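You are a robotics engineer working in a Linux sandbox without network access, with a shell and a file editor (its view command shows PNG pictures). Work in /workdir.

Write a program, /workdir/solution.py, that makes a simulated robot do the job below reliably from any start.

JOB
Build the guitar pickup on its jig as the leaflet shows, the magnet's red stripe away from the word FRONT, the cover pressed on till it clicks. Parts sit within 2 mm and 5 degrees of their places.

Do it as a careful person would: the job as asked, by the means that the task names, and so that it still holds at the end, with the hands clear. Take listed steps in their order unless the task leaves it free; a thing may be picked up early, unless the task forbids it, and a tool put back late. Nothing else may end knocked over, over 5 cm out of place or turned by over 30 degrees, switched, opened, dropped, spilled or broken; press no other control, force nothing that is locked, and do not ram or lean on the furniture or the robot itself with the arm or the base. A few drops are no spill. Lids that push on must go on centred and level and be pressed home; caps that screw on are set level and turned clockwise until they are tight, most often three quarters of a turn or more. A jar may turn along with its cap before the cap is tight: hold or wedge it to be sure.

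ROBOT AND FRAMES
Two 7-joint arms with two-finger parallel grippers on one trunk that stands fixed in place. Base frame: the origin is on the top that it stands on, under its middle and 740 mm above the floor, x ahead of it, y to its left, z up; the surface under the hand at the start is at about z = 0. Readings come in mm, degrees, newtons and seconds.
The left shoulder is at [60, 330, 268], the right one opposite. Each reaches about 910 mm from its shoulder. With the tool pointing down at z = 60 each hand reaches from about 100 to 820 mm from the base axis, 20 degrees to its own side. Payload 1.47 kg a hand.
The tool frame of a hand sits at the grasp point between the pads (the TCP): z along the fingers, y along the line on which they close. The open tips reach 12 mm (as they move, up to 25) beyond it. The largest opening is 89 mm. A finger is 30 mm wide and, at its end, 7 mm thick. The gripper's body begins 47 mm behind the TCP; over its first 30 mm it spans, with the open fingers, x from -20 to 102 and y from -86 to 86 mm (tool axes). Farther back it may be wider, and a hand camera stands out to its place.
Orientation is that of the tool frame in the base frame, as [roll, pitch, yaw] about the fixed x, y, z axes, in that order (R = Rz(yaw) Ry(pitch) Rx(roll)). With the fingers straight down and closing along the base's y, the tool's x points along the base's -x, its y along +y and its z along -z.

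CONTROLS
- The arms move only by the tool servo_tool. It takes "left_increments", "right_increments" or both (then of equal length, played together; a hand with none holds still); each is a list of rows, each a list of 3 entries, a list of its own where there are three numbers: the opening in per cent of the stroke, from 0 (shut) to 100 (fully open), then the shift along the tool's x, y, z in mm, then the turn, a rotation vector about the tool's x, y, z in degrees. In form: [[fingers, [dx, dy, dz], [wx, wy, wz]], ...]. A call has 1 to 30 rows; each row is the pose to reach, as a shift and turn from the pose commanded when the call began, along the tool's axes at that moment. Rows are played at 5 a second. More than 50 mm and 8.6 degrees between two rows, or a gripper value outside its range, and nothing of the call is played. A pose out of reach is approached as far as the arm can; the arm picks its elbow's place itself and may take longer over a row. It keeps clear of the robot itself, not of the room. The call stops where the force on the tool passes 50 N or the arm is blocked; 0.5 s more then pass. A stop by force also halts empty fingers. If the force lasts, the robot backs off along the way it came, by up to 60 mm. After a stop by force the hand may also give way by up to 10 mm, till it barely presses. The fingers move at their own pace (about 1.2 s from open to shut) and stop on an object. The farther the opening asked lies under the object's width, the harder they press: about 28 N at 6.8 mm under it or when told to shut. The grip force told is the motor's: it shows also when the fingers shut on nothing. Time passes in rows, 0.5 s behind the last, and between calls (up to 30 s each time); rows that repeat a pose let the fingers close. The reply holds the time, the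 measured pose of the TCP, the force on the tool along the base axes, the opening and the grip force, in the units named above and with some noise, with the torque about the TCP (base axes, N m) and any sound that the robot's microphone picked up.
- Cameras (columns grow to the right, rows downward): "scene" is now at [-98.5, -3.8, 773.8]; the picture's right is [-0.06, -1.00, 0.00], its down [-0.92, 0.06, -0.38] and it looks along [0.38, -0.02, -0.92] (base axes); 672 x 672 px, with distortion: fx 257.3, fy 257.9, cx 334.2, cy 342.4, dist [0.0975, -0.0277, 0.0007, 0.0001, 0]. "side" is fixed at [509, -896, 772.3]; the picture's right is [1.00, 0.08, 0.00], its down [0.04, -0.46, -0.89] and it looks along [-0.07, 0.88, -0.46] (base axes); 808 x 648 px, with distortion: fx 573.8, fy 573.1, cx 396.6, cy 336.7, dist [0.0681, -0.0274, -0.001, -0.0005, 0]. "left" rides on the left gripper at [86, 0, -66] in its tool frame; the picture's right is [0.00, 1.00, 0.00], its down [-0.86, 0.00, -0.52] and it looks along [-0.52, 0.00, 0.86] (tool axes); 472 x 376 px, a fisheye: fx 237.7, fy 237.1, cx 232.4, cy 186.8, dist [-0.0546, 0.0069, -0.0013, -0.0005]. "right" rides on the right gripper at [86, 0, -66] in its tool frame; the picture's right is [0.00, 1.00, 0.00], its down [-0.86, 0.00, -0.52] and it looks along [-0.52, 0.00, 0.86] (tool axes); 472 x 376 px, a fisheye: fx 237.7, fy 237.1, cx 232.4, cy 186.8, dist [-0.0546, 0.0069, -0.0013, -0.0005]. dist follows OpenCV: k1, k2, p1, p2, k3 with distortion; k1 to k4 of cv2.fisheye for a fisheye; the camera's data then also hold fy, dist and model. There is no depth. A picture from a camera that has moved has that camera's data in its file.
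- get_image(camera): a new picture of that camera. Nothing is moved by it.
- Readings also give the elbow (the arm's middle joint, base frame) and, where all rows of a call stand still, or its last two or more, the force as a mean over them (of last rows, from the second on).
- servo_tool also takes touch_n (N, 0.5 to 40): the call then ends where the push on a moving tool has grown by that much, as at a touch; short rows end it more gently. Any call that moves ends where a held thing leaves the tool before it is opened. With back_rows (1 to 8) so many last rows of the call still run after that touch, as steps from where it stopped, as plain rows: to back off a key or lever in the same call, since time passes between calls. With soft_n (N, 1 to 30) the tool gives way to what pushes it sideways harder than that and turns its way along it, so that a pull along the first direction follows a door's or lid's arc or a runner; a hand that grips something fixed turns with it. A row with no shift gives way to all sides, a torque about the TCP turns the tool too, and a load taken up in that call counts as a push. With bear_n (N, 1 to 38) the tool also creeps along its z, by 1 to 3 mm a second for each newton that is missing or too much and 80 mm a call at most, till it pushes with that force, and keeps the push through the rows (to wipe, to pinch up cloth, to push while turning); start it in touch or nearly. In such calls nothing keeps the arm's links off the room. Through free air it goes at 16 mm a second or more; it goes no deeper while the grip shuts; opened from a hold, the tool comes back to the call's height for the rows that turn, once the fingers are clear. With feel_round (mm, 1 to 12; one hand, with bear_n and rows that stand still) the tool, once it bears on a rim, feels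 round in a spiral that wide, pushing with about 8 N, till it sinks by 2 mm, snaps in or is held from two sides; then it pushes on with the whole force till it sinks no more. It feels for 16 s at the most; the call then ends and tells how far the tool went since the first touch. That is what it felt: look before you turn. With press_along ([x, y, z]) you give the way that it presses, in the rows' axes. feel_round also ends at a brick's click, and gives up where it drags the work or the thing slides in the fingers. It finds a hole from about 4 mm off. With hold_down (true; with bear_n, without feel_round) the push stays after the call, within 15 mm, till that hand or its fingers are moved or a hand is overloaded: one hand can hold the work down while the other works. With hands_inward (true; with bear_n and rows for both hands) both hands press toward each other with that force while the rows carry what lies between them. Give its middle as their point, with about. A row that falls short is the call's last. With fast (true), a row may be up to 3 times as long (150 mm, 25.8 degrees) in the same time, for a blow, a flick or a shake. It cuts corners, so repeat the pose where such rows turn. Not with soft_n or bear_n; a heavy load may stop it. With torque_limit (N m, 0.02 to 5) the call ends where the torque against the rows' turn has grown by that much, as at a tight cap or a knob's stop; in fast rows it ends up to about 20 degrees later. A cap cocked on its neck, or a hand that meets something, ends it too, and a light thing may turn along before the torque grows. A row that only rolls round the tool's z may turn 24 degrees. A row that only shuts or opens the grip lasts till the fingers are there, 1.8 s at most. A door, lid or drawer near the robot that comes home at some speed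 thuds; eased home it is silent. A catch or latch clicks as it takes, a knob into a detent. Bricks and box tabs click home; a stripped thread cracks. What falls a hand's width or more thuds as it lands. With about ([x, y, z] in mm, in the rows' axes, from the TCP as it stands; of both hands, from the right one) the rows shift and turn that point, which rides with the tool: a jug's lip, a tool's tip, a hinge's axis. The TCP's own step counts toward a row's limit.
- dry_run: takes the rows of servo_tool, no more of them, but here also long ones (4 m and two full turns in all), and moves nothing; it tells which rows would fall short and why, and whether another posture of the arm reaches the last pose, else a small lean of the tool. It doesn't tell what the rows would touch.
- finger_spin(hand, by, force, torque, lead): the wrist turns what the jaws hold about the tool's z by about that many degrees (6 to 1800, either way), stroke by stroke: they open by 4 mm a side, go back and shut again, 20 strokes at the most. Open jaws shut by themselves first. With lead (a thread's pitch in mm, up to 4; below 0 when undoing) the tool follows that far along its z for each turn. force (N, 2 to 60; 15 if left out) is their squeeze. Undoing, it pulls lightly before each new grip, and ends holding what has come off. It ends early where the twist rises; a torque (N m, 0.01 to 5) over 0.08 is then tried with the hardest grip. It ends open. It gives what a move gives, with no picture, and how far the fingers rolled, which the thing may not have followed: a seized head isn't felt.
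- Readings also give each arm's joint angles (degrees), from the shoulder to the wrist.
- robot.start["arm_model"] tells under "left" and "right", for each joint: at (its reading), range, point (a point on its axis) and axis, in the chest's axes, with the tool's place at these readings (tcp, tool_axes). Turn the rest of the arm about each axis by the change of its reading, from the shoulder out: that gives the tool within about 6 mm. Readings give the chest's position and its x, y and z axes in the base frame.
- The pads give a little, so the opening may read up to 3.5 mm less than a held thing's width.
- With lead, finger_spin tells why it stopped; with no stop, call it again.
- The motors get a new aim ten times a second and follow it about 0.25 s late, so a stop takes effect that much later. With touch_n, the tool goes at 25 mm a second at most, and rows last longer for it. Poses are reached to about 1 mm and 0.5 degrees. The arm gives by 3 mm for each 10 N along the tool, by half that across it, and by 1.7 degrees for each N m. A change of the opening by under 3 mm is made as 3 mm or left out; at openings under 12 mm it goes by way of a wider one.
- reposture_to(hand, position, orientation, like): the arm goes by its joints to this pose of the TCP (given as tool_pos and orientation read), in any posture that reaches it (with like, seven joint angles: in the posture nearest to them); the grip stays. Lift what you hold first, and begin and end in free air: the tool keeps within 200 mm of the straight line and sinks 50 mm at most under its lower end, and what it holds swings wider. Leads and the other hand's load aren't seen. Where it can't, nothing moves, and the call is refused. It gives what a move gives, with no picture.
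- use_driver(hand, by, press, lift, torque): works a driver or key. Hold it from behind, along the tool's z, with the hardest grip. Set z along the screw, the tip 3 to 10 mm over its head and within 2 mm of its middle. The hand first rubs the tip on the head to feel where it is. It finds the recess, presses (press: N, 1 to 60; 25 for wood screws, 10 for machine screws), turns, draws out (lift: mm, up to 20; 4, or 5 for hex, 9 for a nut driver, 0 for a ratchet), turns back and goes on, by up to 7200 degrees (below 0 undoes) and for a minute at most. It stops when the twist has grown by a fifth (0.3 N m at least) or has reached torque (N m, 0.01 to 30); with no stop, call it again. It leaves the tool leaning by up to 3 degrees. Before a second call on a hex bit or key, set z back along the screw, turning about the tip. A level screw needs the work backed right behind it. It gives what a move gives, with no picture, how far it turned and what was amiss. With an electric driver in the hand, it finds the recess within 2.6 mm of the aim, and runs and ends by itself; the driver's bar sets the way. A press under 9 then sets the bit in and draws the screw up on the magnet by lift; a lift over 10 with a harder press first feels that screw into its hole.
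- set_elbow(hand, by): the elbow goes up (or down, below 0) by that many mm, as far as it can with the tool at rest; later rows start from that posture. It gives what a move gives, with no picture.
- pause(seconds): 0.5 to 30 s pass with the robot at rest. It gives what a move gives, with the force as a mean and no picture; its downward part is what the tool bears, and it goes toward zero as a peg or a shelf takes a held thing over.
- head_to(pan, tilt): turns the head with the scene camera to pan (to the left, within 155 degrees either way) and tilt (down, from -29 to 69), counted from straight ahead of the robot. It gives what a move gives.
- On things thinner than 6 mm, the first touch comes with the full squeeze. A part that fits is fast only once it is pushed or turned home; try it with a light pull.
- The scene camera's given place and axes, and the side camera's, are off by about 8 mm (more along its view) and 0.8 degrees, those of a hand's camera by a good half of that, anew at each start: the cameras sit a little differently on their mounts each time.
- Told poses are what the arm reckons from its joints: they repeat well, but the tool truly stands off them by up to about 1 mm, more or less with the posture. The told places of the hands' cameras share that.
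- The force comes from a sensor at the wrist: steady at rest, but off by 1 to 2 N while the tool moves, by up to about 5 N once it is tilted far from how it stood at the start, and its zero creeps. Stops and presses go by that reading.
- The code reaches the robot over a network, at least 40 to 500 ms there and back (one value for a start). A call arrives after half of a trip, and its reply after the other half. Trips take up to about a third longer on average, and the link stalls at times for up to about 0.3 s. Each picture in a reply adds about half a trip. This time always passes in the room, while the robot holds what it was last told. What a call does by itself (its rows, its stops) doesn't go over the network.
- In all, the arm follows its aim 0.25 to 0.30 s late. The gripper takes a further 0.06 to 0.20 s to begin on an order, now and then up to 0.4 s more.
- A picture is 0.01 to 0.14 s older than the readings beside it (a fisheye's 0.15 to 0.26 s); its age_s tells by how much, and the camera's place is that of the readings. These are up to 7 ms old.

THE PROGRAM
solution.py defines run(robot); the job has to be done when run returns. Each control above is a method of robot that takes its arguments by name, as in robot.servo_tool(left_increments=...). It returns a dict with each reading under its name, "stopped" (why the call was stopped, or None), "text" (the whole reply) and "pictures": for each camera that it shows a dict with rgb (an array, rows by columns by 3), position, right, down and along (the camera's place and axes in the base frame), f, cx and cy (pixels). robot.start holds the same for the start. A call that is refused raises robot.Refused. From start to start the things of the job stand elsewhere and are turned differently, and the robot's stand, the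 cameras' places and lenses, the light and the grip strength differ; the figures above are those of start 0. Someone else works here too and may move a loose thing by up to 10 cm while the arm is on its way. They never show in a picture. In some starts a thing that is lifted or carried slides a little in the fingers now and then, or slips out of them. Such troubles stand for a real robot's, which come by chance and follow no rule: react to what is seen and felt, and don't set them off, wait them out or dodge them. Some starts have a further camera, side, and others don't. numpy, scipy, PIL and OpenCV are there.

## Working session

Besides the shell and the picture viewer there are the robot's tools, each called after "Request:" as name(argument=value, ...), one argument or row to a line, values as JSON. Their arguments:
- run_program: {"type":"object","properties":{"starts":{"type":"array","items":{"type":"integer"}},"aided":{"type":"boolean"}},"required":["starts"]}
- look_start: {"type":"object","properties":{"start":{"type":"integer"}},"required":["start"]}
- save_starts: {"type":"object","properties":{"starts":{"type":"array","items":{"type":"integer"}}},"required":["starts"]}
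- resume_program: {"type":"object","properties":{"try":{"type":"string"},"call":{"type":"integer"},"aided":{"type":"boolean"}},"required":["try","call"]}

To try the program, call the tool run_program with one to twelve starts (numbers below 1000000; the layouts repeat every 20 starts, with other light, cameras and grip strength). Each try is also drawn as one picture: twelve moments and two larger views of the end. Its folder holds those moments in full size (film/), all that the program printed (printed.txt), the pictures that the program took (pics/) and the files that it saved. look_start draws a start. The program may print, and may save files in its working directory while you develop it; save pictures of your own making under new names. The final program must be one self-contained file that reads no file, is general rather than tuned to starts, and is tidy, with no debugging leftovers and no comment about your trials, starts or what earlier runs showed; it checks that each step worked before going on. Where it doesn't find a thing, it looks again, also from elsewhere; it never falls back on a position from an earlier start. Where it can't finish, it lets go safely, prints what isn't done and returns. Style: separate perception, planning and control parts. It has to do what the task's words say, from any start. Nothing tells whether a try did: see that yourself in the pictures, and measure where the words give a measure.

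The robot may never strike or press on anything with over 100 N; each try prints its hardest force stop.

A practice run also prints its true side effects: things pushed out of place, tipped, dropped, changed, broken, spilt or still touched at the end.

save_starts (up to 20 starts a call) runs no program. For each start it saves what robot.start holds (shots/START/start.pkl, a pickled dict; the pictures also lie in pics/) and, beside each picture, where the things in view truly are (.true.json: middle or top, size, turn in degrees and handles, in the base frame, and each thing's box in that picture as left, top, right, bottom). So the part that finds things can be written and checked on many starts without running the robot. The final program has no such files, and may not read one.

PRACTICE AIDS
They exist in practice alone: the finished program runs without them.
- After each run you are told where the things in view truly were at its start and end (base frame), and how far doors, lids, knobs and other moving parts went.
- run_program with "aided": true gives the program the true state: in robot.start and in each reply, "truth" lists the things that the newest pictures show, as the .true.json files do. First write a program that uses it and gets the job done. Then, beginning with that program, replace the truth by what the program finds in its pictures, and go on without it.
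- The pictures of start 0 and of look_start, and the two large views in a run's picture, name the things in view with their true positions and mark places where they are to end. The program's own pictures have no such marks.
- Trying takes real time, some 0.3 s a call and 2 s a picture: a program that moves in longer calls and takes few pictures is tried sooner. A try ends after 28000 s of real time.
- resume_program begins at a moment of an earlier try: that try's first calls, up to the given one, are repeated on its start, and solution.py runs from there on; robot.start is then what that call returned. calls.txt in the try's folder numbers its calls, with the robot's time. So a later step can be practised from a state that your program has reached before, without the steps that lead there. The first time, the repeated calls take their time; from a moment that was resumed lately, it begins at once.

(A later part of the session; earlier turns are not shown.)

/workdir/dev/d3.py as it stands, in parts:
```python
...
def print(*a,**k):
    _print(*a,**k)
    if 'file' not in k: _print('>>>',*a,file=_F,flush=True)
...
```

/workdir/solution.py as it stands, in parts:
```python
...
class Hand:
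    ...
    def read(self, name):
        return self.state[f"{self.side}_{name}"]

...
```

```bash
cd /workdir && sed -n 860,1300p solution.py
```

```text
            chance[norm((grid - spot)[..., :2], axis=2) < 35] = -1
            yield spot

    def credible(self, part, pose, views):
        """Whether it is the part that shows at this pose, and not a shadow or the side of another part."""
        middle, others = apply(pose, part.shape.middle), self.things(part)
        if any(other.shape.holds(apply(inv(at), middle), 1) for other, at in self.loose.items() if other is not part):
            return False
        if part is MAGNET:
            if ends_show(part.shape, pose, views, others) < (0.42 if stripe_shows(pose, views) else 0.58):
                return False
        return max(colouring(view, part.shape, pose, pose[None], others) for view in views) > 0.14

    def seek(self, part, views, near=None):
        """Looks for a loose part all over the views, and tells whether it was found."""
        self.loose.pop(part, None)
        best = 0.25
        for spot in list(self.spots(part, views, near)):
            patch = spot + np.c_[rectangle(30, 30), np.zeros(4)]
            nearest = sorted(views, key=lambda view: norm(view.camera[:3, 3] - spot) / (0.05 + view.sees(patch).mean()))
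            merit, pose = self.search(part, nearest[:3]).around(spot, 20)
            if merit > best and self.credible(part, pose, nearest[:3]):
                best, self.loose[part] = merit, pose
            if best > 0.42:
                break
        return part in self.loose

    def measure(self, part, views):
        """Measures a loose part in close views, and tells whether it lies about where it was expected."""
        search = self.search(part, views)
        pose = max(search.around(self.middle(part), 12), search.climb(self.loose[part]), key=first)[1]
        if part in (MAGNET, BLACK, CREAM):
            pose = (stripe_up if part is MAGNET else poles_up)(pose, views)
        merit, pose = search.settle(pose)
        edges = [self.shows(part, pose, view) for view in views]
        if merit < 0.28 or np.mean(edges) < 0.56 or min(edges) < 0.3 or not self.credible(part, pose, views):
            self.refuted[part].append(self.middle(part))
            return False
        self.loose[part] = pose
        return True

    def confirm(self, part, view):
        """Corrects a loose part's place on its support from one more view, and tells whether it is still there."""
        if len(view.outline(part.shape, self.loose[part], self.things(part))[0]) < 25:
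            return True
        pose = refine(part.shape, self.loose[part], [view], LEVEL, (5, 4, 3, 2, 1.5), self.things(part), twist())
        if self.shows(part, pose, view) < 0.4 or gap(pose, self.loose[part])[0] > 4:
            return False
        self.loose[part] = pose
        return True

    def sight_jig(self, views, others=()):
        self.move_jig(refine(JIG, self.jig, views, LEVEL, (4, 3, 2, 1.5), [*self.things()[1:], *others]))

    def missing(self, view):
        """The loose parts that ought to show in the view but do not."""
        gone = []
        for part, pose in self.loose.items():
            box = apply(pose, corners(part.shape.bounds))
            if view.sees(box, self.things(part)).all() and norm(view.camera[:3, 3] - pose[:3, 3]) < 300:
                nearby = refine(part.shape, pose, [view], [2, 2, 0.5, 2, 2, 3], (3, 2, 2), self.things(part))
                if likeness(view, part.shape, nearby, nearby[None], 0, self.things(part))[0] < 0.15:
                    gone.append(part)
        return gone

    def on_jig(self, part):
        return part in self.loose and norm((self.middle(part) - self.jig[:3, 3])[:2]) < 70

    def gone(self, part, views):
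        """Whether a fitted part ought to show in some close views but does not."""
        shape, pose, others = part.shape, self.pose(part), self.things(part)
        if all(len(view.outline(shape, pose, others)[0]) <= 0.6 * len(view.outline(shape, pose)[0]) for view in views):
            return False
        pose = refine(shape, pose, views, [1, 1, 1, 3, 1, 1], (2, 2, 1.5), others)
        return max(self.shows(part, pose, view) for view in views) < 0.58

    def audit(self, views):
        """Counts a fitted part that is gone as loose again, and those after it too; tells whether all was in place."""
        lost = list(itertools.dropwhile(lambda part: not self.gone(part, views), self.fitted))
        for part in lost:
            self.loosen(part)
        return not lost

    def loosen(self, part):
        self.loose[part] = self.pose(part)
        self.fitted.pop(part, None)

    def square(self, part):
        """Takes a part that is rolled a little as lying level, as level jaws will turn it; tells whether it did."""
        centre, lean = twist(*part.shape.middle), wrap(4 * roll(self.loose[part])) / 4
        if 3 < abs(lean) < 25:
            self.loose[part] = self.loose[part] @ centre @ twist(rx=-lean) @ inv(centre)
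        return 3 < abs(lean) < 25

    def near_seat(self, part):
        gaps = [gap(self.loose[part], self.seat(part) @ twist(rz=turn)) for turn in part.turns]
        return any(shift < 5 and turn < 12 for shift, turn in gaps)

    def offset(self, part, views):
        """How a part lies off its seat (shift and turn) in close views, or None if it does not show there."""
        self.loosen(part)
        self.sight_jig(views, [(part.shape, self.seat(part))])
        seat, others = self.seat(part), self.things(part)
        pose = refine(part.shape, seat, views, [2, 2, 2, 3, 3, 3], (4, 3, 2, 2, 1.5), others)
        tints = np.mean([colouring(view, part.shape, pose, pose[None], others) for view in views])
        edges = np.mean([self.shows(part, pose, view) for view in views])
        if edges < 0.55 or tints < 0.08 or part is MAGNET and not stripe_shows(pose, views):
            return None
        return untwist(inv(seat) @ pose)

    def note_fitted(self, part, views):
        pose = refine(part.shape, self.seat(part), views, LEVEL, (3, 2, 2, 1.5), self.things(part))
        self.fitted[part] = inv(self.jig) @ pose
        del self.loose[part]


class Load:
    """A part between the fingers, and its pose in the tool frame as the hand's camera follows it."""

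    SIDEWAYS = (2, 1, 0.01, 0.2, 0.5, 3)
    ANY_WAY = (1, 1, 2, 1, 2, 3)

    def __init__(self, part, pose, view):
        self.part, self.pose = part, inv(view.tool) @ pose
        self.pose = self.fit(view, self.SIDEWAYS, (4, 3, 2, 1.5))[1]
        self.unbound = self.fit(view, self.ANY_WAY, (2, 2, 1.5))[1]

    def fit(self, view, spread, reaches, start=None):
        start = view.tool @ (self.pose if start is None else start)
        pose = refine(self.part.shape, start, [view], spread, reaches, axes=view.tool)
        return agreement(self.part.shape, pose, view), inv(view.tool) @ pose

    def follow(self, view):
        """Notes how the part has slid since the last view; tells whether it was recognised."""
        edges, pose = self.fit(view, self.SIDEWAYS, (3, 2, 1.5))
        shift, turn = gap(pose, self.pose)
        if edges > 0.45 and shift < 0.6 and turn < 1.2:
            return True
        starts = [twist(x, 0, z) @ self.unbound @ twist(0, 0, 0, *self.pose[1, :3] * pitch)
                  for x, z, pitch in itertools.product((-3, 0, 3), (0, 3, 6), (-8, 0, 8))]
        fits = [self.fit(view, self.ANY_WAY, (4, 3, 2, 2, 1.5), start) for start in starts]
        edges, unbound = max(fits, key=lambda fit: fit[0] - 0.015 * self.oddness(fit[1]))
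        self.pose, self.unbound = unbound @ inv(self.unbound) @ self.pose, unbound
        return edges > 0.45

    def oddness(self, pose):
        """How unlikely a slide to this pose is: small ones, and those out of the fingers, are the likelier."""
        ahead, _, out = apply(pose, self.part.shape.middle) - apply(self.unbound, self.part.shape.middle)
        return abs(ahead) + max(-out, 0.4 * out) + 0.4 * gap(pose, self.unbound)[1]

    @property
    def box(self):
        points = apply(self.pose, corners(self.part.shape.bounds))
        return np.array([[points.min(0), points.max(0)]])


# ======================================================================================== planning

AWKWARD = 500.0
NO_PROGRESS = 1500.0
ROOMY, TIGHT = 0.8, -0.8


class Obstacles:
    """The things of a scene as boxes that a hand has to keep clear of, each with its own margin."""

    STANDING = slice(2, None)

    def __init__(self, scene, but=None):
        bodies = [(twist(), TABLE, 0), (scene.board, BOARD.boxes, 0), (twist(), MAST, 8), (scene.jig, JIG.boxes, 0.3)]
        bodies += [(pose, shape.boxes, 0) for shape, pose in scene.room]
        for part in (*scene.fitted, *scene.loose):
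            if part is not but:
                boxes = part.shape.boxes if part is BASEPLATE and scene.on_jig(but) else part.shape.bounds[None]
                bodies.append((scene.pose(part), boxes, 0.3))
        entries = [(inv(pose @ twist(*(low + high) / 2)), (high - low) / 2, margin)
                   for pose, boxes, margin in bodies for low, high in boxes]
        self.into, self.half, self.margin = map(np.array, zip(*entries))

    def clearances(self, poses, boxes):
        """How far the boxes that ride on each pose stay outside each obstacle's margin (separating axes)."""
        relative = self.into @ np.asarray(poses)[:, None]
        turn, shift = relative[..., :3, :3], relative[..., None, :3, 3]
        moving = turn.swapaxes(-1, -2)
        fixed = np.broadcast_to(np.eye(3), turn.shape)
        axes = np.concatenate([fixed, moving, *(np.cross(unit, moving) for unit in np.eye(3))], -2)
        length = norm(axes, axis=-1, keepdims=True)
        axes = np.where(length > 1e-4, axes / np.maximum(length, 1e-4), UP).swapaxes(-1, -2)
        apart = abs((boxes.mean(1) @ moving + shift) @ axes)
        apart -= (boxes[:, 1] - boxes[:, 0]) / 2 @ abs(moving @ axes) + self.half[:, None] @ abs(axes)
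        return apart.max(-1).min(-1) - self.margin

    def clearance(self, poses, boxes, among=slice(None)):
        return self.clearances(poses, boxes)[:, among].min()


class Arm:
    """Describes tool poses by position, lean and yaw, with the yaw counted the way the wrist can turn."""

    TURN_LIMIT = 160.0

    def __init__(self, shoulder):
        self.shoulder = np.array(shoulder[:2], float)

    def azimuth(self, position):
        return math.degrees(math.atan2(*(position[:2] - self.shoulder)[::-1]))

    def coordinates(self, pose):
        axis = pose[:3, 2]
        lean = np.array([axis[1], -axis[0]]) / np.sinc(math.acos(np.clip(-axis[2], -1, 1)) / math.pi)
        yaw = heading(twist(0, 0, 0, *-np.degrees(lean)) @ pose)
        azimuth = self.azimuth(pose[:3, 3])
        return np.r_[pose[:3, 3], np.degrees(lean), azimuth + wrap(yaw - azimuth)]

    @staticmethod
    def pose(coordinates):
        return twist(*coordinates[:5]) @ pointing_down(0, 0, 0, coordinates[5])

    def turn(self, pose):
        return self.coordinates(pose)[5] - self.azimuth(pose[:3, 3])

    def strain(self, pose):
        """How hard a pose is for the arm, by its nearness to the wrist's stops, the stands and a stretched wrist."""
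        wrist, lean, turn = pose[:2, 3] - 200 * pose[:2, 2], 180 - tilt(pose), abs(self.turn(pose))
        own, other = norm(wrist - self.shoulder), norm(wrist - self.shoulder * [1, -1])
        if min(own, other) < 150 or own > 760 or lean > 62 or turn > self.TURN_LIMIT:
            return math.inf
        outward = pose[:2, 3] - self.shoulder
        pointing_out = math.degrees(math.atan2(pose[:2, 2] @ outward / norm(outward), -pose[2, 2]))
        awkward = own < 185 or turn > 148 or pointing_out > 0.04 * norm(outward) - 5
        cramped = max(0, 280 - own) + max(0, 230 - other) + max(0, turn - 115) + lean
        return 0.5 * cramped + 0.2 * max(0, own - 560) + AWKWARD * awkward

    def between(self, start, end, step, swing):
        """Poses from start (left out) to end, both given as coordinates, at most step and swing apart."""
        change = end - start
        count = math.ceil(max(norm(change[:3]) / step, (norm(change[3:5]) + abs(change[5])) / swing, 1))
        return [self.pose(start + change * k / count) for k in range(1, count + 1)]

    def detours(self, start, end, height, hub):
        """Ways at a height that turn the tool as they go, first, last, over the hub, or via an easy pose there."""
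        here, there = (np.r_[source[:2], height, source[3:]] for source in (start, end))
        over = [np.r_[hub[:2], height, source[3:]] for source in (start, end)]
        easy = np.r_[hub[:2], max(height, 150), 0, 0, self.azimuth(hub)]
        for middle in ([], [np.r_[here[:3], end[3:]]], [np.r_[there[:3], start[3:]]], over, [easy]):
            yield [start, here, *middle, there, end]

    def routes(self, start, end, boxes, obstacles, hub, margin):
        """Clear ways from one pose to another, as lists of coordinates: the straight one and the lowest detours."""
        needed = np.minimum(margin, obstacles.clearances([start, end], boxes).min(0) - 0.5)
        start, end, offered = self.coordinates(start), self.coordinates(end), set()

        def clear(way):
            legs = (self.between(*leg, 8, 5) for leg in zip(way, way[1:]))
            return all((obstacles.clearances(poses, boxes) >= needed).all() for poses in legs)

        if clear([start, end]):
            yield [start, end]
        for rise in (0, 8, 16, 24, 35, 50, 80, 130):
            for kind, way in enumerate(self.detours(start, end, max(start[2], end[2]) + rise, hub)):
                turns = [abs(stop[5] - self.azimuth(stop)) for stop in way]
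                if kind not in offered and max(turns) <= max(self.TURN_LIMIT, turns[0]) and clear(way):
                    offered.add(kind)
                    yield way


@dataclass(order=True)
class Option:
    """Something a hand could do: the poses that it would pass, with its fingers this far open at the first."""
    cost: float
    poses: list = field(compare=False)
    opening: float = field(compare=False)
    move: "Move" = field(compare=False, default=None)

    def resembles(self, other, ends=(0, -1)):
        return all((abs(self.poses[end] - other.poses[end]) < (0.1, 0.1, 0.1, 18)).all() for end in ends)


# Where a point lies for a look at it: how far towards the camera's side of the TCP, and how far below.
CLOSE = ((-10, 55), (-10, 80), (60, 70), (-70, 85), (60, 110), (-110, 110))
WIDE = ((0, 175), (70, 185), (-70, 175))


def outlooks(arm, here, point, stances, obstacles, taken):
    """Poses from which the camera sees a point from another side than in the views taken."""
    boxes, options = np.vstack([hand_boxes(opening) for opening in (20, 55, FULL_OPENING)]), []
    for (rank, (ahead, below)), turn in itertools.product(enumerate(stances), range(-135, 136, 15)):
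        pose = pointing_down(*point[:2], point[2] + below, arm.azimuth(point) + turn) @ twist(-ahead)
        ray = apply(pose, CAMERA) - point
        apart = min([angle_between(ray, view.camera[:3, 3] - point) for view in taken] + [45])
        cost = arm.strain(pose) + 15 * rank + 4 * (45 - apart) + 0.1 * abs(arm.turn(pose) - arm.turn(here))
        if cost < AWKWARD and apart > 15 and obstacles.clearance([pose], boxes) > 5:
            options.append(Option(cost, [pose], FULL_OPENING))
    return options


def touches(arm, spot, opening):
    """Ways to set the finger tips down on a spot, with the pads along its x axis."""
    poses = [spot @ pointing_down(0, 0, tip_reach(opening), yaw) for yaw in (0, 180)]
    options = [Option(arm.strain(pose), [twist(z=15) @ pose, pose], opening) for pose in poses]
    return [option for option in options if option.cost < AWKWARD]


@dataclass
class Move:
    """Takes a part with the tool at a pose in the part's frame, and puts it at the target."""
    part: Part
    tool: np.ndarray
    width: float
    opening: float
    target: np.ndarray = None
    fits: bool = False

    def approach(self, pose):
        """The tool's pose with its tips just clear of the part that lies at the given pose."""
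        nearest = apply(inv(self.tool), corners(self.part.shape.bounds))[:, 2].min()
        return pose @ self.tool @ twist(z=nearest - tip_reach(self.opening) - 10)

    def room(self, pose, obstacles):
        """The hand's clearance on its way in to the part at this pose, and while it closes."""
        way = [pose @ self.tool @ twist(z=-back) for back in (0, 12, 25, 40)]
        closed = obstacles.clearance(way[:1], hand_boxes(self.width))
        return closed if closed < TIGHT else min(closed, obstacles.clearance(way, hand_boxes(self.opening)))

    def can_lay(self, obstacles):
        target = twist(z=1) @ self.target
        free = obstacles.clearance([target], self.part.shape.bounds[None], Obstacles.STANDING) > 0.4
        return free and self.room(target, obstacles) > ROOMY

    def option(self, cost, pose):
        grasp, place, lift = pose @ self.tool, self.target @ self.tool, twist(z=30)
        return Option(cost, [self.approach(pose), grasp, lift @ grasp, lift @ place, place], self.opening, self)


def grasps(arm, part, pose, grips, leans, obstacles):
    """The moves, as yet without a target, with which the arm can take a part, and their costs."""
    for (rank, grip), flip, lean in itertools.product(enumerate(grips), (0, 180), leans):
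        central = pose @ grip.tool(flip, 0, 0, lean)
        if abs(central[2, 1]) > 0.7 or arm.strain(central) == math.inf:
            continue
        for (shallow, depth), shift in itertools.product(enumerate(grip.depths), grip.shifts):
            for play in (8, 5):
                move = Move(part, grip.tool(flip, depth, shift, lean), grip.width, min(grip.width + play, FULL_OPENING))
                room = move.room(pose, obstacles)
                if room > (ROOMY if play > 5 else TIGHT):
                    cost = 15 * min(rank, 2) + abs(grip.place) + abs(shift) + 6 * shallow + 3 * (8 - play)
                    cost += 8 * max(0, 2 - room) + AWKWARD * (room < ROOMY)
                    yield cost + arm.strain(pose @ move.tool), move
                    break


def fittings(arm, scene, part):
    """Moves that take a part straight to its seat."""
    pose, options = scene.loose[part], []
    for cost, move in grasps(arm, part, pose, part.fitting_grips, [0], Obstacles(scene, part)):
        for turn in part.turns:
            target = scene.seat(part) @ twist(rz=turn)
            over_black = part is CREAM and (inv(scene.jig) @ target @ move.tool)[1, 3] < PIN_Y
            if not over_black:
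                fitting = replace(move, target=target, fits=True)
                options.append(fitting.option(cost + arm.strain(target @ move.tool), pose))
    return [option for option in options if option.cost < AWKWARD]


def effort(arm, scene, part):
    return min((option.cost for option in fittings(arm, scene, part)), default=AWKWARD)


def free_places(scene, part, obstacles):
    """Level poses on the board with room for a part, and their costs.

    A magnet that lies upside down is best put on its rest: only there can the fingers lean enough to turn it over.
    """
    radius, spots = norm(part.shape.bounds[1, :2]), []
    box = np.array([[(-radius, -radius, 0), (radius, radius, 5)]])
    for x, y in itertools.product(np.linspace(-1, 1, 17) * (200 - radius), np.linspace(-1, 1, 8) * (100 - radius)):
        spot = scene.board @ twist(x, y, BOARD_TOP)
        room, way = obstacles.clearance([spot], box, Obstacles.STANDING), norm(spot[:2, 3] - scene.middle(part)[:2])
        if room > -6 and way > 25:
            spots.append((0.1 * way + 3 * max(0, 20 - room) + 0.5 * max(0, 190 - spot[0, 3]), spot))
    places = [(cost + 0.2 * abs(wrap(2 * yaw)), spot @ twist(rz=yaw))
              for cost, spot in sorted(spots, key=first)[:6] for yaw in range(0, 360, 30)]
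    if part is MAGNET and tilt(scene.loose[part]) > 125:
        places += [(-80, scene.board @ MAGNET_REST @ twist(rz=yaw)) for yaw in (0, 180)]
    return places


def next_rolls(shape, pose):
    """The rolls at which a part may be let go to end up a face nearer to upright, and their costs."""
    _, width, height = np.ptp(shape.bounds, axis=0)
    topple, side = math.degrees(math.atan2(height, width)), math.copysign(1, roll(pose))
    if abs(roll(pose)) < 50:
        return [(0, 0)]
    if abs(roll(pose)) < 125:
        return [(0, 0), (15, 15 * side), (30, 25 * side), (45, 40 * side), (NO_PROGRESS, 90 * side)]
    sideways = ((0, 90), (30, 90 + 0.63 * topple), (150, 90 + 0.85 * topple))
    return [(cost, sign * turn) for cost, turn in sideways for sign in SIGNS] + [(NO_PROGRESS, 180)]


def layings(arm, scene, part):
    """Moves that lay a part down on a free spot, as nearly upright as one grip can turn it."""
    pose, obstacles, options = scene.loose[part], Obstacles(scene, part), []
    grips = part.fitting_grips + part.other_grips
    taken = sorted(grasps(arm, part, pose, grips, range(-180, 180, 10), obstacles), key=first)
    places = free_places(scene, part, obstacles)
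    for roll_cost, new_roll in next_rolls(part.shape, pose):
        lying, kinds = twist(rx=new_roll) @ twist(*-part.shape.middle), set()
        lying[2, 3] -= apply(lying, part.shape.points)[:, 2].min()
        for cost, move in taken:
            tool = lying @ move.tool
            lowest = apply(tool, corners(hand_boxes(move.opening)))[:, 2].min()
            high_enough = [entry for entry in places if entry[1][2, 3] + lowest > BOARD_TOP]
            kind = (move.width, len(high_enough), round(tool[0, 3] / 25), *tool[:3, :3].round(2).flat)
            if tilt(tool) < 118 or abs(tool[2, 1]) > 0.1 or kind in kinds:
                continue
            kinds.add(kind)
            ends = sorted(((extra + arm.strain(place @ tool), replace(move, target=place @ lying))
                           for extra, place in high_enough), key=first)
            clear = (entry for entry in ends if entry[0] < math.inf and entry[1].can_lay(obstacles))
            options += [laying.option(roll_cost + cost + extra, pose) for extra, laying in itertools.islice(clear, 5)]
    return [option for option in options if option.cost < math.inf]


def next_aim(misses):
    """The likeliest offset (along the tool's x and y) of a part's guides, given the offsets at which it missed them."""
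    steps = np.arange(-3, 3.1, 0.25)
    offsets = np.stack(np.meshgrid(steps, steps, indexing="ij"), -1)
    belief = np.exp(-0.5 * ((offsets / (1.0, 0.55)) ** 2).sum(2))
    for miss in misses:
        belief *= 1 - 0.97 * np.exp(-(norm(offsets - miss, axis=2) / 0.9) ** 4)
    return offsets.reshape(-1, 2)[cv2.GaussianBlur(belief, None, 2).argmax()]


# ======================================================================================== control

class Hand:
    """One arm with its gripper and camera. Its poses are in the frame that the calibration makes common."""

    def __init__(self, robot, side):
        self.robot, self.side, self.state = robot, side, robot.start
        self.model = robot.start["arm_model"][side]
```

```bash
cd /workdir && sed -n 1300,1800p solution.py
```

```text
        self.model = robot.start["arm_model"][side]
        self.arm, self.posture = Arm(self.model["point"][0]), self.read("joint angles")
        self.outward = 1 if side == "left" else -1
        self.home = pointing_down(300, 420 * self.outward, 280, -90 * self.outward)
        self.eye = Eye(inv(self.told) @ camera_pose(robot.start["pictures"][side]))
        self.asked, self.load, self.heard = FULL_OPENING, None, ""

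    def read(self, name):
        return self.state[f"{self.side}_{name}"]

    @property
    def told(self):
        rotation = Rotation.from_euler("xyz", self.read("orientation"), degrees=True)
        return frame(rotation.as_matrix(), self.read("tool_pos"))

    @property
    def pose(self):
        return self.eye.shift @ self.told

    @property
    def opening(self):
        return self.read("gripper_width")

    @property
    def force(self):
        return np.array(self.read("force"))

    @property
    def at_home(self):
        return gap(self.pose, self.home)[0] < 20

    @property
    def tangled(self):
        """Whether the arm has wound itself up to the end of a joint other than the wrist's roll."""
        (low, high), angles = np.transpose(self.model["range"]), np.array(self.read("joint angles"))
        return np.minimum(angles - low, high - angles)[:6].min() < 4

    def holds(self, width):
        return abs(self.opening - width) < 3.5 and self.read("gripper_force") > 5

    def rows(self, poses):
        """The poses as the robot takes them; the rotation vectors run on past half a turn."""
        here, percent = inv(self.pose), float(np.clip(100 * self.asked / FULL_OPENING, 0, 100))
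        rows, last = [], np.zeros(3)
        for pose in poses:
            shift, turn = np.split(untwist(here @ pose), 2)
            last = min(turn, turn * (1 - 360 / max(norm(turn), 1e-9)), key=lambda either: norm(either - last))
            rows.append([percent, shift.tolist(), last.tolist()])
        return {f"{self.side}_increments": rows}

    def play(self, poses, **options):
        """Plays the poses as one call and tells why it stopped, if it did."""
        try:
            self.state = self.robot.servo_tool(**self.rows(poses), **options)
        except self.robot.Refused as refusal:
            raise Trouble(f"the {self.side} arm refused a move: {refusal}") from refusal
        self.heard += str(self.state.get("heard", ""))
        return self.state["stopped"]

    def can_follow(self, way, then=()):
        """Asks the robot whether the arm gets along a way, and then on through some poses."""
        way = way + [self.arm.coordinates(pose) for pose in then]
        poses = [pose for leg in zip(way, way[1:]) for pose in self.arm.between(*leg, 200, 50)]
        try:
            return "short" not in self.robot.dry_run(**self.rows(poses[:30]))["text"]
        except self.robot.Refused:
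            return False

    def follow(self, way, step=35):
        for start, end in zip(way, way[1:]):
            poses = self.arm.between(start, end, step, 7.5) if norm(end - start) > 1 else []
            for begin in range(0, len(poses), 18):
                chunk = poses[begin:begin + 18]
                stopped = self.play(chunk + chunk[-1:])
                if stopped or gap(self.pose, chunk[-1])[0] > 8:
                    raise Trouble(f"the {self.side} hand did not get through ({stopped})")

    def line(self, goal, step=8.0, **options):
        """Moves straight to a pose nearby, and tells why it stopped, if it did."""
        start = self.pose
        change = untwist(inv(start) @ goal)
        count = math.ceil(min(max(norm(change[:3]) / step, norm(change[3:]) / 6, 1), 29))
        return self.play([start @ twist(*change * min(k / count, 1)) for k in range(1, count + 2)], **options)

    def unwind(self):
        """Lifts the hand a little and rolls the wrist away from the stop that it is nearer to."""
        sense = np.dot(self.model["axis"][6], self.model["tool_axes"][2])
        self.line(twist(-20, 0, 20) @ self.pose @ twist(rz=-math.copysign(70, sense * self.read("joint angles")[6])))

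    def untangle(self):
        """Lifts the empty hand and has the robot take it home in a posture like the one that it started in."""
        self.line(twist(z=max(0, 180 - self.pose[2, 3])) @ self.pose, 15)
        try:
            if self.pose[2, 3] > 150:
                self.state = self.robot.reposture_to(hand=self.side, position=self.home[:3, 3].tolist(),
                                                     orientation=[180, 0, heading(self.home)], like=self.posture)
        except self.robot.Refused as refusal:
            print(f"The {self.side} arm keeps its posture: {refusal}")

    def grip(self, opening):
        if abs(opening - self.asked) > 0.5:
            self.asked = opening
            self.play([self.pose] * 5)

    def lower(self, goal, direction, limit=3.0):
        """Steps along the direction to the goal, correcting sideways; tells whether it was pushed back first."""
        rest = self.force
        for _ in range(40):
            here = self.pose
            miss = goal[:3, 3] - here[:3, 3]
            left = miss @ direction
            if left < 0.7:
                return False
            step = 0.45 * (miss - left * direction) + direction * left / max(1, round(left / 1.5 - 0.2))
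            turn = 0.45 * untwist(inv(here) @ goal)[3:]
            if self.play([twist(*step) @ here @ twist(0, 0, 0, *turn)]) or (rest - self.force) @ direction > limit:
                return True
        return True

    def look(self):
        picture = self.robot.get_image(camera=self.side)["pictures"][self.side]
        return View(picture, self.eye, self.told, self.opening)


class Builder:
    """Does the job, checking each step and trying again where one has not worked."""

    ATTEMPTS = 14

    def __init__(self, robot):
        self.hands = [Hand(robot, "right"), Hand(robot, "left")]
        self.lead = self.hands[0]
        self.scene, self.failed_grasps = Scene(), []
        self.disturbed = self.clicked = False

    # ---- getting about

    def way(self, hand, goal, opening, then=()):
        """A clear way to a pose that the arm can follow, and from which it can go on through some more; or None."""
        boxes, margin = hand_boxes(opening), 12
        if hand.load is not None:
            boxes, margin = np.vstack([boxes, hand.load.box]), 8
        routes = hand.arm.routes(hand.pose, goal, boxes, Obstacles(self.scene), self.scene.jig[:3, 3], margin)
        return next((way for way in routes if hand.can_follow(way, then)), None)

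    def travel(self, hand, goal, then=()):
        way = self.way(hand, goal, hand.opening, then)
        if way is None:
            raise Trouble(f"there is no clear way for the {hand.side} hand")
        hand.follow(way, 35 if hand.load is None else 15)

    def park(self, hand):
        if hand.tangled:
            hand.untangle()
        try:
            if not hand.at_home:
                self.travel(hand, hand.home)
        except Trouble:
            hand.untangle()
            if not hand.at_home:
                raise

    def make_room(self, hand):
        for other in self.hands:
            if other is not hand:
                self.park(other)

    def choose(self, hand, options):
        """The first of the options that the arm can carry out, and the way to its start; or None."""
        ways, failed = {}, []
        for option in options:
            if len(failed) < 150 and not any(map(option.resembles, failed)):
                start = option.poses[0].tobytes()
                if start not in ways:
                    opening = option.opening if option.opening < FULL_OPENING else hand.opening
                    ways[start] = self.way(hand, option.poses[0], opening, option.poses[1:3])
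                if ways[start] and (len(option.poses) <= 3 or hand.can_follow(ways[start], option.poses[1:])):
                    return option, ways[start]
                failed.append(option)
        return None

    def reach(self, offer):
        """Takes a hand to the start of the best option that it can carry out; returns both, or None."""
        batches = []
        for hand in self.hands:
            if hand.tangled:
                hand.untangle()
            options = offer(hand)
            for option in options:
                option.cost += 60 * sum(option.resembles(other, [1]) for other in self.failed_grasps if option.move)
            for _, batch in itertools.groupby(sorted(options), lambda option: option.cost // AWKWARD):
                batch = list(batch)
                batches.append((batch[0].cost + 45 * (hand is not self.lead), hand, batch))
        for _, hand, batch in sorted(batches, key=first):
            self.make_room(hand)
            chosen = self.choose(hand, batch)
            if chosen:
                option, way = chosen
                if option.opening < FULL_OPENING:
                    hand.grip(option.opening)
                hand.follow(way)
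                hand.grip(option.opening)
                self.lead = hand
                return hand, option
        return None

    def look_at(self, point, stances, count):
        """Pictures of a point from several sides."""
        views, obstacles = [], Obstacles(self.scene)

        def offer(hand):
            return outlooks(hand.arm, hand.pose, point, stances, obstacles, views)

        while len(views) < count and self.reach(offer):
            views.append(self.lead.look())
        return views

    # ---- getting to know the scene

    def find_jig(self):
        """Looks down with both hands, from one place after another, till the jig shows."""
        for hand in self.hands:
            hand.unwind()
        for x, y, z in ((220, 150, 230), (280, 130, 290), (200, 230, 290)):
            for hand in sorted(self.hands, key=lambda hand: hand.pose[1, 3] * hand.outward):
                goal = pointing_down(x, y * hand.outward, z, 180)
                hand.follow([hand.arm.coordinates(hand.pose), hand.arm.coordinates(goal)])
            views = [hand.look() for hand in self.hands]
            self.scene.jig = find_jig(views)
            if self.scene.jig is not None:
                return views
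        raise Trouble("the jig is not to be seen")

    def touch_jig(self, hand):
        """The height of the jig's foot as this arm tells it, from a touch on the pad."""
        tips, arm = tip_reach(20), hand.arm
        above = [self.scene.jig @ pointing_down(0, 0, JIG_PAD + tips + 12, yaw) for yaw in (90, -90)]
        self.travel(hand, min(above, key=lambda pose: arm.strain(pose) + abs(arm.turn(pose) - arm.turn(hand.pose))))
        hand.grip(20)
        start = hand.pose
        if not hand.line(twist(z=-18) @ start, 1.5, touch_n=3):
            raise Trouble("the jig's pad is not where it seems to be")
        height = hand.pose[2, 3] - tips - JIG_PAD
        hand.line(twist(z=10) @ start)
        hand.grip(FULL_OPENING)
        return height

    def calibrate(self, hand, overview):
        """Finds how the hand's camera sits and how the arm is off, from a round of pictures of the jig."""
        self.make_room(hand)
        jig, views = self.scene.jig.copy(), [overview]
        jig[2, 3] = self.touch_jig(hand)
        for turn, back, z in ((135, 10, 82), (90, 0, 190), (45, 10, 82), (-45, 10, 82), (-90, 0, 190), (-135, 10, 82)):
            yaw = hand.arm.azimuth(jig[:3, 3]) - turn * hand.outward
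            self.travel(hand, pointing_down(*jig[:2, 3], z, yaw) @ twist(back))
            views.append(hand.look())
        told = calibrate(JIG, jig, views)
        if hand is self.hands[0]:
            self.scene.move_jig(twist(*told[:2, 3], BOARD_TOP, rz=heading(told)))
        hand.eye.shift = twist(*(self.scene.jig - told)[:3, 3])
        if np.mean([agreement(JIG, self.scene.jig, view) for view in views]) < 0.55:
            raise Trouble(f"the {hand.side} camera's pictures do not agree")
        return [view for view in views if view.tool[2, 3] > 150]

    def survey(self):
        scene, overviews = self.scene, self.find_jig()
        for view in overviews:
            view.balance(board_grey(view, scene.jig))
        scene.sight_room(overviews)
        views = [view for hand, overview in zip(self.hands, overviews) for view in self.calibrate(hand, overview)]
        self.lead = self.hands[-1]
        scene.sight_room(views)
        for part in (MAGNET, COVER, CREAM, BASEPLATE, BLACK):
            scene.seek(part, views)

    def find(self, part, near):
        """Looks for a part from higher up, first where it was last, then all round the jig."""
        views = self.look_at(near, WIDE, 2)
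        places = [apply(self.scene.jig, np.array([x, y, 0])) for x, y in ((0, -90), (-150, 0), (0, 120), (150, 0))]
        while not (views and self.scene.seek(part, views, near)):
            if not places:
                raise Trouble(f"the {part.name} is not to be seen")
            views += self.look_at(places.pop(), WIDE, 2)

    def examine(self, part):
        """Measures a loose part from close by; it and its neighbours are looked for again if they have been moved."""
        scene = self.scene
        for lost in [other for other in PARTS if other not in scene.loose and other not in scene.fitted]:
            self.find(lost, scene.jig[:3, 3])
        for _ in range(4):
            point = scene.middle(part)
            self.lead = min(self.hands, key=lambda hand: effort(hand.arm, scene, part) + 10 * (hand is not self.lead))
            views = self.look_at(point, CLOSE, 2)
            if len(views) == 2 and scene.measure(part, views):
                for other in scene.missing(views[-1]):
                    if other is not part:
                        self.find(other, scene.middle(other))
                return
            self.find(part, point)
        raise Trouble(f"the {part.name} cannot be made out")

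    # ---- handling the parts

    def take(self, hand, move):
        """Grips the part that the hand stands over, and lifts it."""
        scene, part = self.scene, move.part
        if not scene.confirm(part, hand.look()):
            raise Trouble(f"the {part.name} has been moved")
        pose = scene.loose[part]
        grasp = pose @ move.tool
        if hand.line(grasp @ twist(z=-5), 2.5, touch_n=6):
            raise Trouble(f"the fingers met something above the {part.name}")
        hand.lower(grasp, grasp[:3, 2])
        if gap(hand.pose, grasp)[0] > 2.2:
            raise Trouble(f"the fingers met something beside the {part.name}")
        hand.grip(max(move.width - 8, 0))
        if not hand.holds(move.width):
            raise Trouble(f"the fingers missed the {part.name}")
        hand.load = Load(part, scene.loose.pop(part), hand.look())
        lowest = apply(hand.pose, corners(hand.load.box))[:, 2].min()
        if hand.line(twist(z=max(38 - lowest, part.entry + 4)) @ hand.pose, 4):
            raise Trouble(f"the {part.name} did not come up")

    def lay(self, hand, target):
        goal = target @ inv(hand.load.pose)
        self.travel(hand, twist(z=25) @ goal, [goal])
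        if not hand.line(twist(z=8) @ goal, 2.5, touch_n=5):
            hand.lower(twist(z=-4) @ goal, -UP, 2.0)

    def insert(self, hand, move):
        """Lowers the part over its guides; where it stands on them, lifts it and aims a little aside."""
        scene, load, part = self.scene, hand.load, move.part
        turn, above = inv(scene.seat(part)) @ move.target, twist(z=part.entry + 6)
        self.travel(hand, above @ move.target @ inv(load.pose))
        misses = []
        while len(misses) < 7:
            view = hand.look()
            if not (hand.holds(move.width) and load.follow(view)):
                raise Trouble(f"the {part.name} has slipped")
            scene.sight_jig([view], [(part.shape, hand.pose @ load.pose)])
            target = scene.seat(part) @ turn
            centred = target @ inv(load.pose)
            goal = centred @ twist(*next_aim(misses))
            hand.line(twist(z=part.entry + 4) @ goal)
            hand.lower(twist(z=-2.5) @ goal, -UP)
            if (hand.pose @ load.pose - target)[2, 3] < part.slack:
                return
            misses.append((inv(centred) @ hand.pose)[:2, 3])
            hand.line(twist(z=(above @ goal - hand.pose)[2, 3]) @ hand.pose, 3)
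        raise Trouble(f"the {part.name} does not go in")

    def release(self, hand, opening):
        """Opens the fingers and draws them back; what they held is then expected where it was let go."""
        if hand.load is not None:
            self.scene.loose[hand.load.part], hand.load = hand.pose @ hand.load.pose, None
        hand.grip(opening)
        hand.line(hand.pose @ twist(z=-28), 6)

    def carry_out(self, hand, option):
        move, origin = option.move, self.scene.loose[option.move.part]
        try:
            self.take(hand, move)
            if move.fits:
                self.insert(hand, move)
            else:
                self.lay(hand, move.target)
        except Trouble:
            self.failed_grasps.append(option)
            if hand.load is not None and hand.holds(move.width):
                self.put_back(hand, origin)
            raise
        finally:
            self.release(hand, move.opening)

    def put_back(self, hand, origin):
        """Sets the load down where it came from or, failing that, straight below."""
        try:
            self.lay(hand, origin)
        except Trouble:
            hand.line(twist(z=-apply(hand.pose, corners(hand.load.box))[:, 2].min()) @ hand.pose, 3, touch_n=4)

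    def start_laying(self, part):
        """Takes a hand to a part in order to lay it on a free spot; returns the hand and its option, or None."""
        found = self.reach(lambda hand: layings(hand.arm, self.scene, part))
        if not found and self.scene.square(part):
            found = self.reach(lambda hand: layings(hand.arm, self.scene, part))
        return found

    def start_move(self, part):
        """Takes a hand to the part: to fit it, else to lay it handier, else to take a neighbour out of its way."""
        scene, found = self.scene, None
        distance = {other: norm(scene.middle(other) - scene.middle(part)) for other in scene.loose if other is not part}
        in_the_way = sorted(filter(scene.on_jig, distance), key=lambda other: -scene.middle(other)[2])
        if not in_the_way:
            found = self.reach(lambda hand: fittings(hand.arm, scene, part)) or self.start_laying(part)
        for other in in_the_way or sorted((other for other in distance if distance[other] < 90), key=distance.get):
            if not found:
                self.examine(other)
                found = self.start_laying(other)
        if not found:
            raise Trouble(f"the {part.name} lies out of the hands' reach")
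        return found

    def touch_down(self, spot, opening):
        """Sets the finger tips down on a spot, with the pads along its x axis; returns the hand and its aim."""
        found = self.reach(lambda hand: touches(hand.arm, spot, opening))
        if not found:
            raise Trouble("the jig lies out of the hands' reach")
        hand, on = found[0], found[1].poses[-1]
        hand.line(twist(z=7) @ on)
        hand.lower(twist(z=-3) @ on, -UP, 2.0)
        return hand, on

    def check(self, part):
        """Looks whether the part sits in its place; if it does not, it counts as loose."""
        views = self.look_at(apply(self.scene.seat(part), part.shape.middle), CLOSE, 2)
        offset = self.scene.offset(part, views) if views else None
        if offset is not None and (abs(offset) < part.tolerance).all():
            self.scene.note_fitted(part, views)
        return part in self.scene.fitted

    def inspect(self):
        """After something has fallen on the jig or been taken off it, looks whether the rest is still in place."""
        disturbed, self.disturbed = self.disturbed, False
        if disturbed and self.scene.fitted:
            views = self.look_at(apply(self.scene.seat(MAGNET), MAGNET.shape.middle), CLOSE, 2)
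            if not self.scene.audit(views):
                raise Trouble("a part that was fitted is out of its place")

    def press_cover(self):
        """Presses on the cover's long rims with the finger tips till it clicks."""
        hand, aim = self.touch_down(self.scene.pose(COVER) @ twist(z=COVER.shape.bounds[1, 2] + 1), 24)
        hand.heard = ""
        for force in (24, 31, 38):
            hand.play([twist(z=(hand.pose - aim)[2, 3]) @ aim] * 4, bear_n=force)
            self.clicked = "snap" in hand.heard
            if self.clicked:
                break
        hand.line(twist(z=30) @ hand.pose, 4)
        if not (self.check(COVER) and self.clicked):
            raise Trouble("the cover is not home")

    def advance(self, part):
        """Takes one step with a loose part: accepts it where it lies, fits it or lays it handier."""
        self.examine(part)
        self.inspect()
        if self.scene.near_seat(part) and self.check(part):
            return
        if self.clicked:
            raise Trouble(f"the cover has clicked, but the {part.name} does not show in its place")
        hand, option = self.start_move(part)
        self.disturbed = self.scene.on_jig(option.move.part)
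        self.carry_out(hand, option)
        if option.move.fits and not self.check(part):
            raise Trouble(f"the {part.name} does not sit right")

    def assemble(self):
        attempts = dict.fromkeys(PARTS, self.ATTEMPTS)
        while self.undone():
            part = next((part for part in PARTS if part not in self.scene.fitted), COVER)
            if not attempts[part]:
                raise Trouble(f"the {part.name} could not be fitted")
            attempts[part] -= 1
            try:
                if part in self.scene.fitted:
                    self.press_cover()
                else:
                    self.advance(part)
            except Trouble as trouble:
                self.disturbed = True
                print(f"Trying again: {trouble}.")

    def undone(self):
        loose = [f"the {part.name} is not fitted" for part in PARTS if part not in self.scene.fitted]
        return loose + ["the cover is not pressed home"] * (not self.clicked)

    def withdraw(self):
        for hand in sorted(self.hands, key=lambda hand: hand is not self.lead):
            try:
                self.park(hand)
            except Trouble as trouble:
                print(f"The {hand.side} hand stays where it is, as {trouble}.")

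    def build(self):
        try:
            self.survey()
            self.assemble()
        except Trouble as trouble:
            print(f"Gave up, as {trouble}. Not done: {', '.join(self.undone())}.")
        else:
            print("The pickup is built, and its cover has clicked.")
        if self.scene.board is not None:
            self.withdraw()


def run(robot):
    Builder(robot).build()
```

```bash
cd /workdir && python - <<'E'
import ast,re,collections
src=open('solution.py').read()
t=ast.parse(src)
defs=set()
for n in ast.walk(t):
    if isinstance(n,(ast.FunctionDef,ast.ClassDef)): defs.add(n.name)
    if isinstance(n,ast.Name) and isinstance(n.ctx,ast.Store): defs.add(n.id)
    if isinstance(n,ast.Attribute) and isinstance(n.ctx,ast.Store): defs.add(n.attr)
    if isinstance(n,ast.arg): defs.add(n.arg)
    if isinstance(n,(ast.Import,ast.ImportFrom)):
        for a in n.names: defs.add((a.asname or a.name).split('.')[0])
loads=collections.Counter()
for n in ast.walk(t):
    if isinstance(n,ast.Name) and isinstance(n.ctx,ast.Load): loads[n.id]+=1
    if isinstance(n,ast.Attribute) and isinstance(n.ctx,ast.Load): loads[n.attr]+=1
print([d for d in defs if not loads[d]])
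# per function unused args / locals
for f in ast.walk(t):
    if isinstance(f,ast.FunctionDef):
        st={a.arg for a in f.args.args}|{n.id for n in ast.walk(f) if isinstance(n,ast.Name) and isinstance(n.ctx,ast.Store)}
        ld={n.id for n in ast.walk(f) if isinstance(n,ast.Name) and isinstance(n.ctx,ast.Load)}
        u=st-ld-{'_','self'}
        if u: print(f.name,u)
print(re.findall(r'open\(|truth|pickle|imwrite|\.save',src))
E
cp solution.py dev/final_v1.py
```

```text
['run', '__init__', '_']
[]
```

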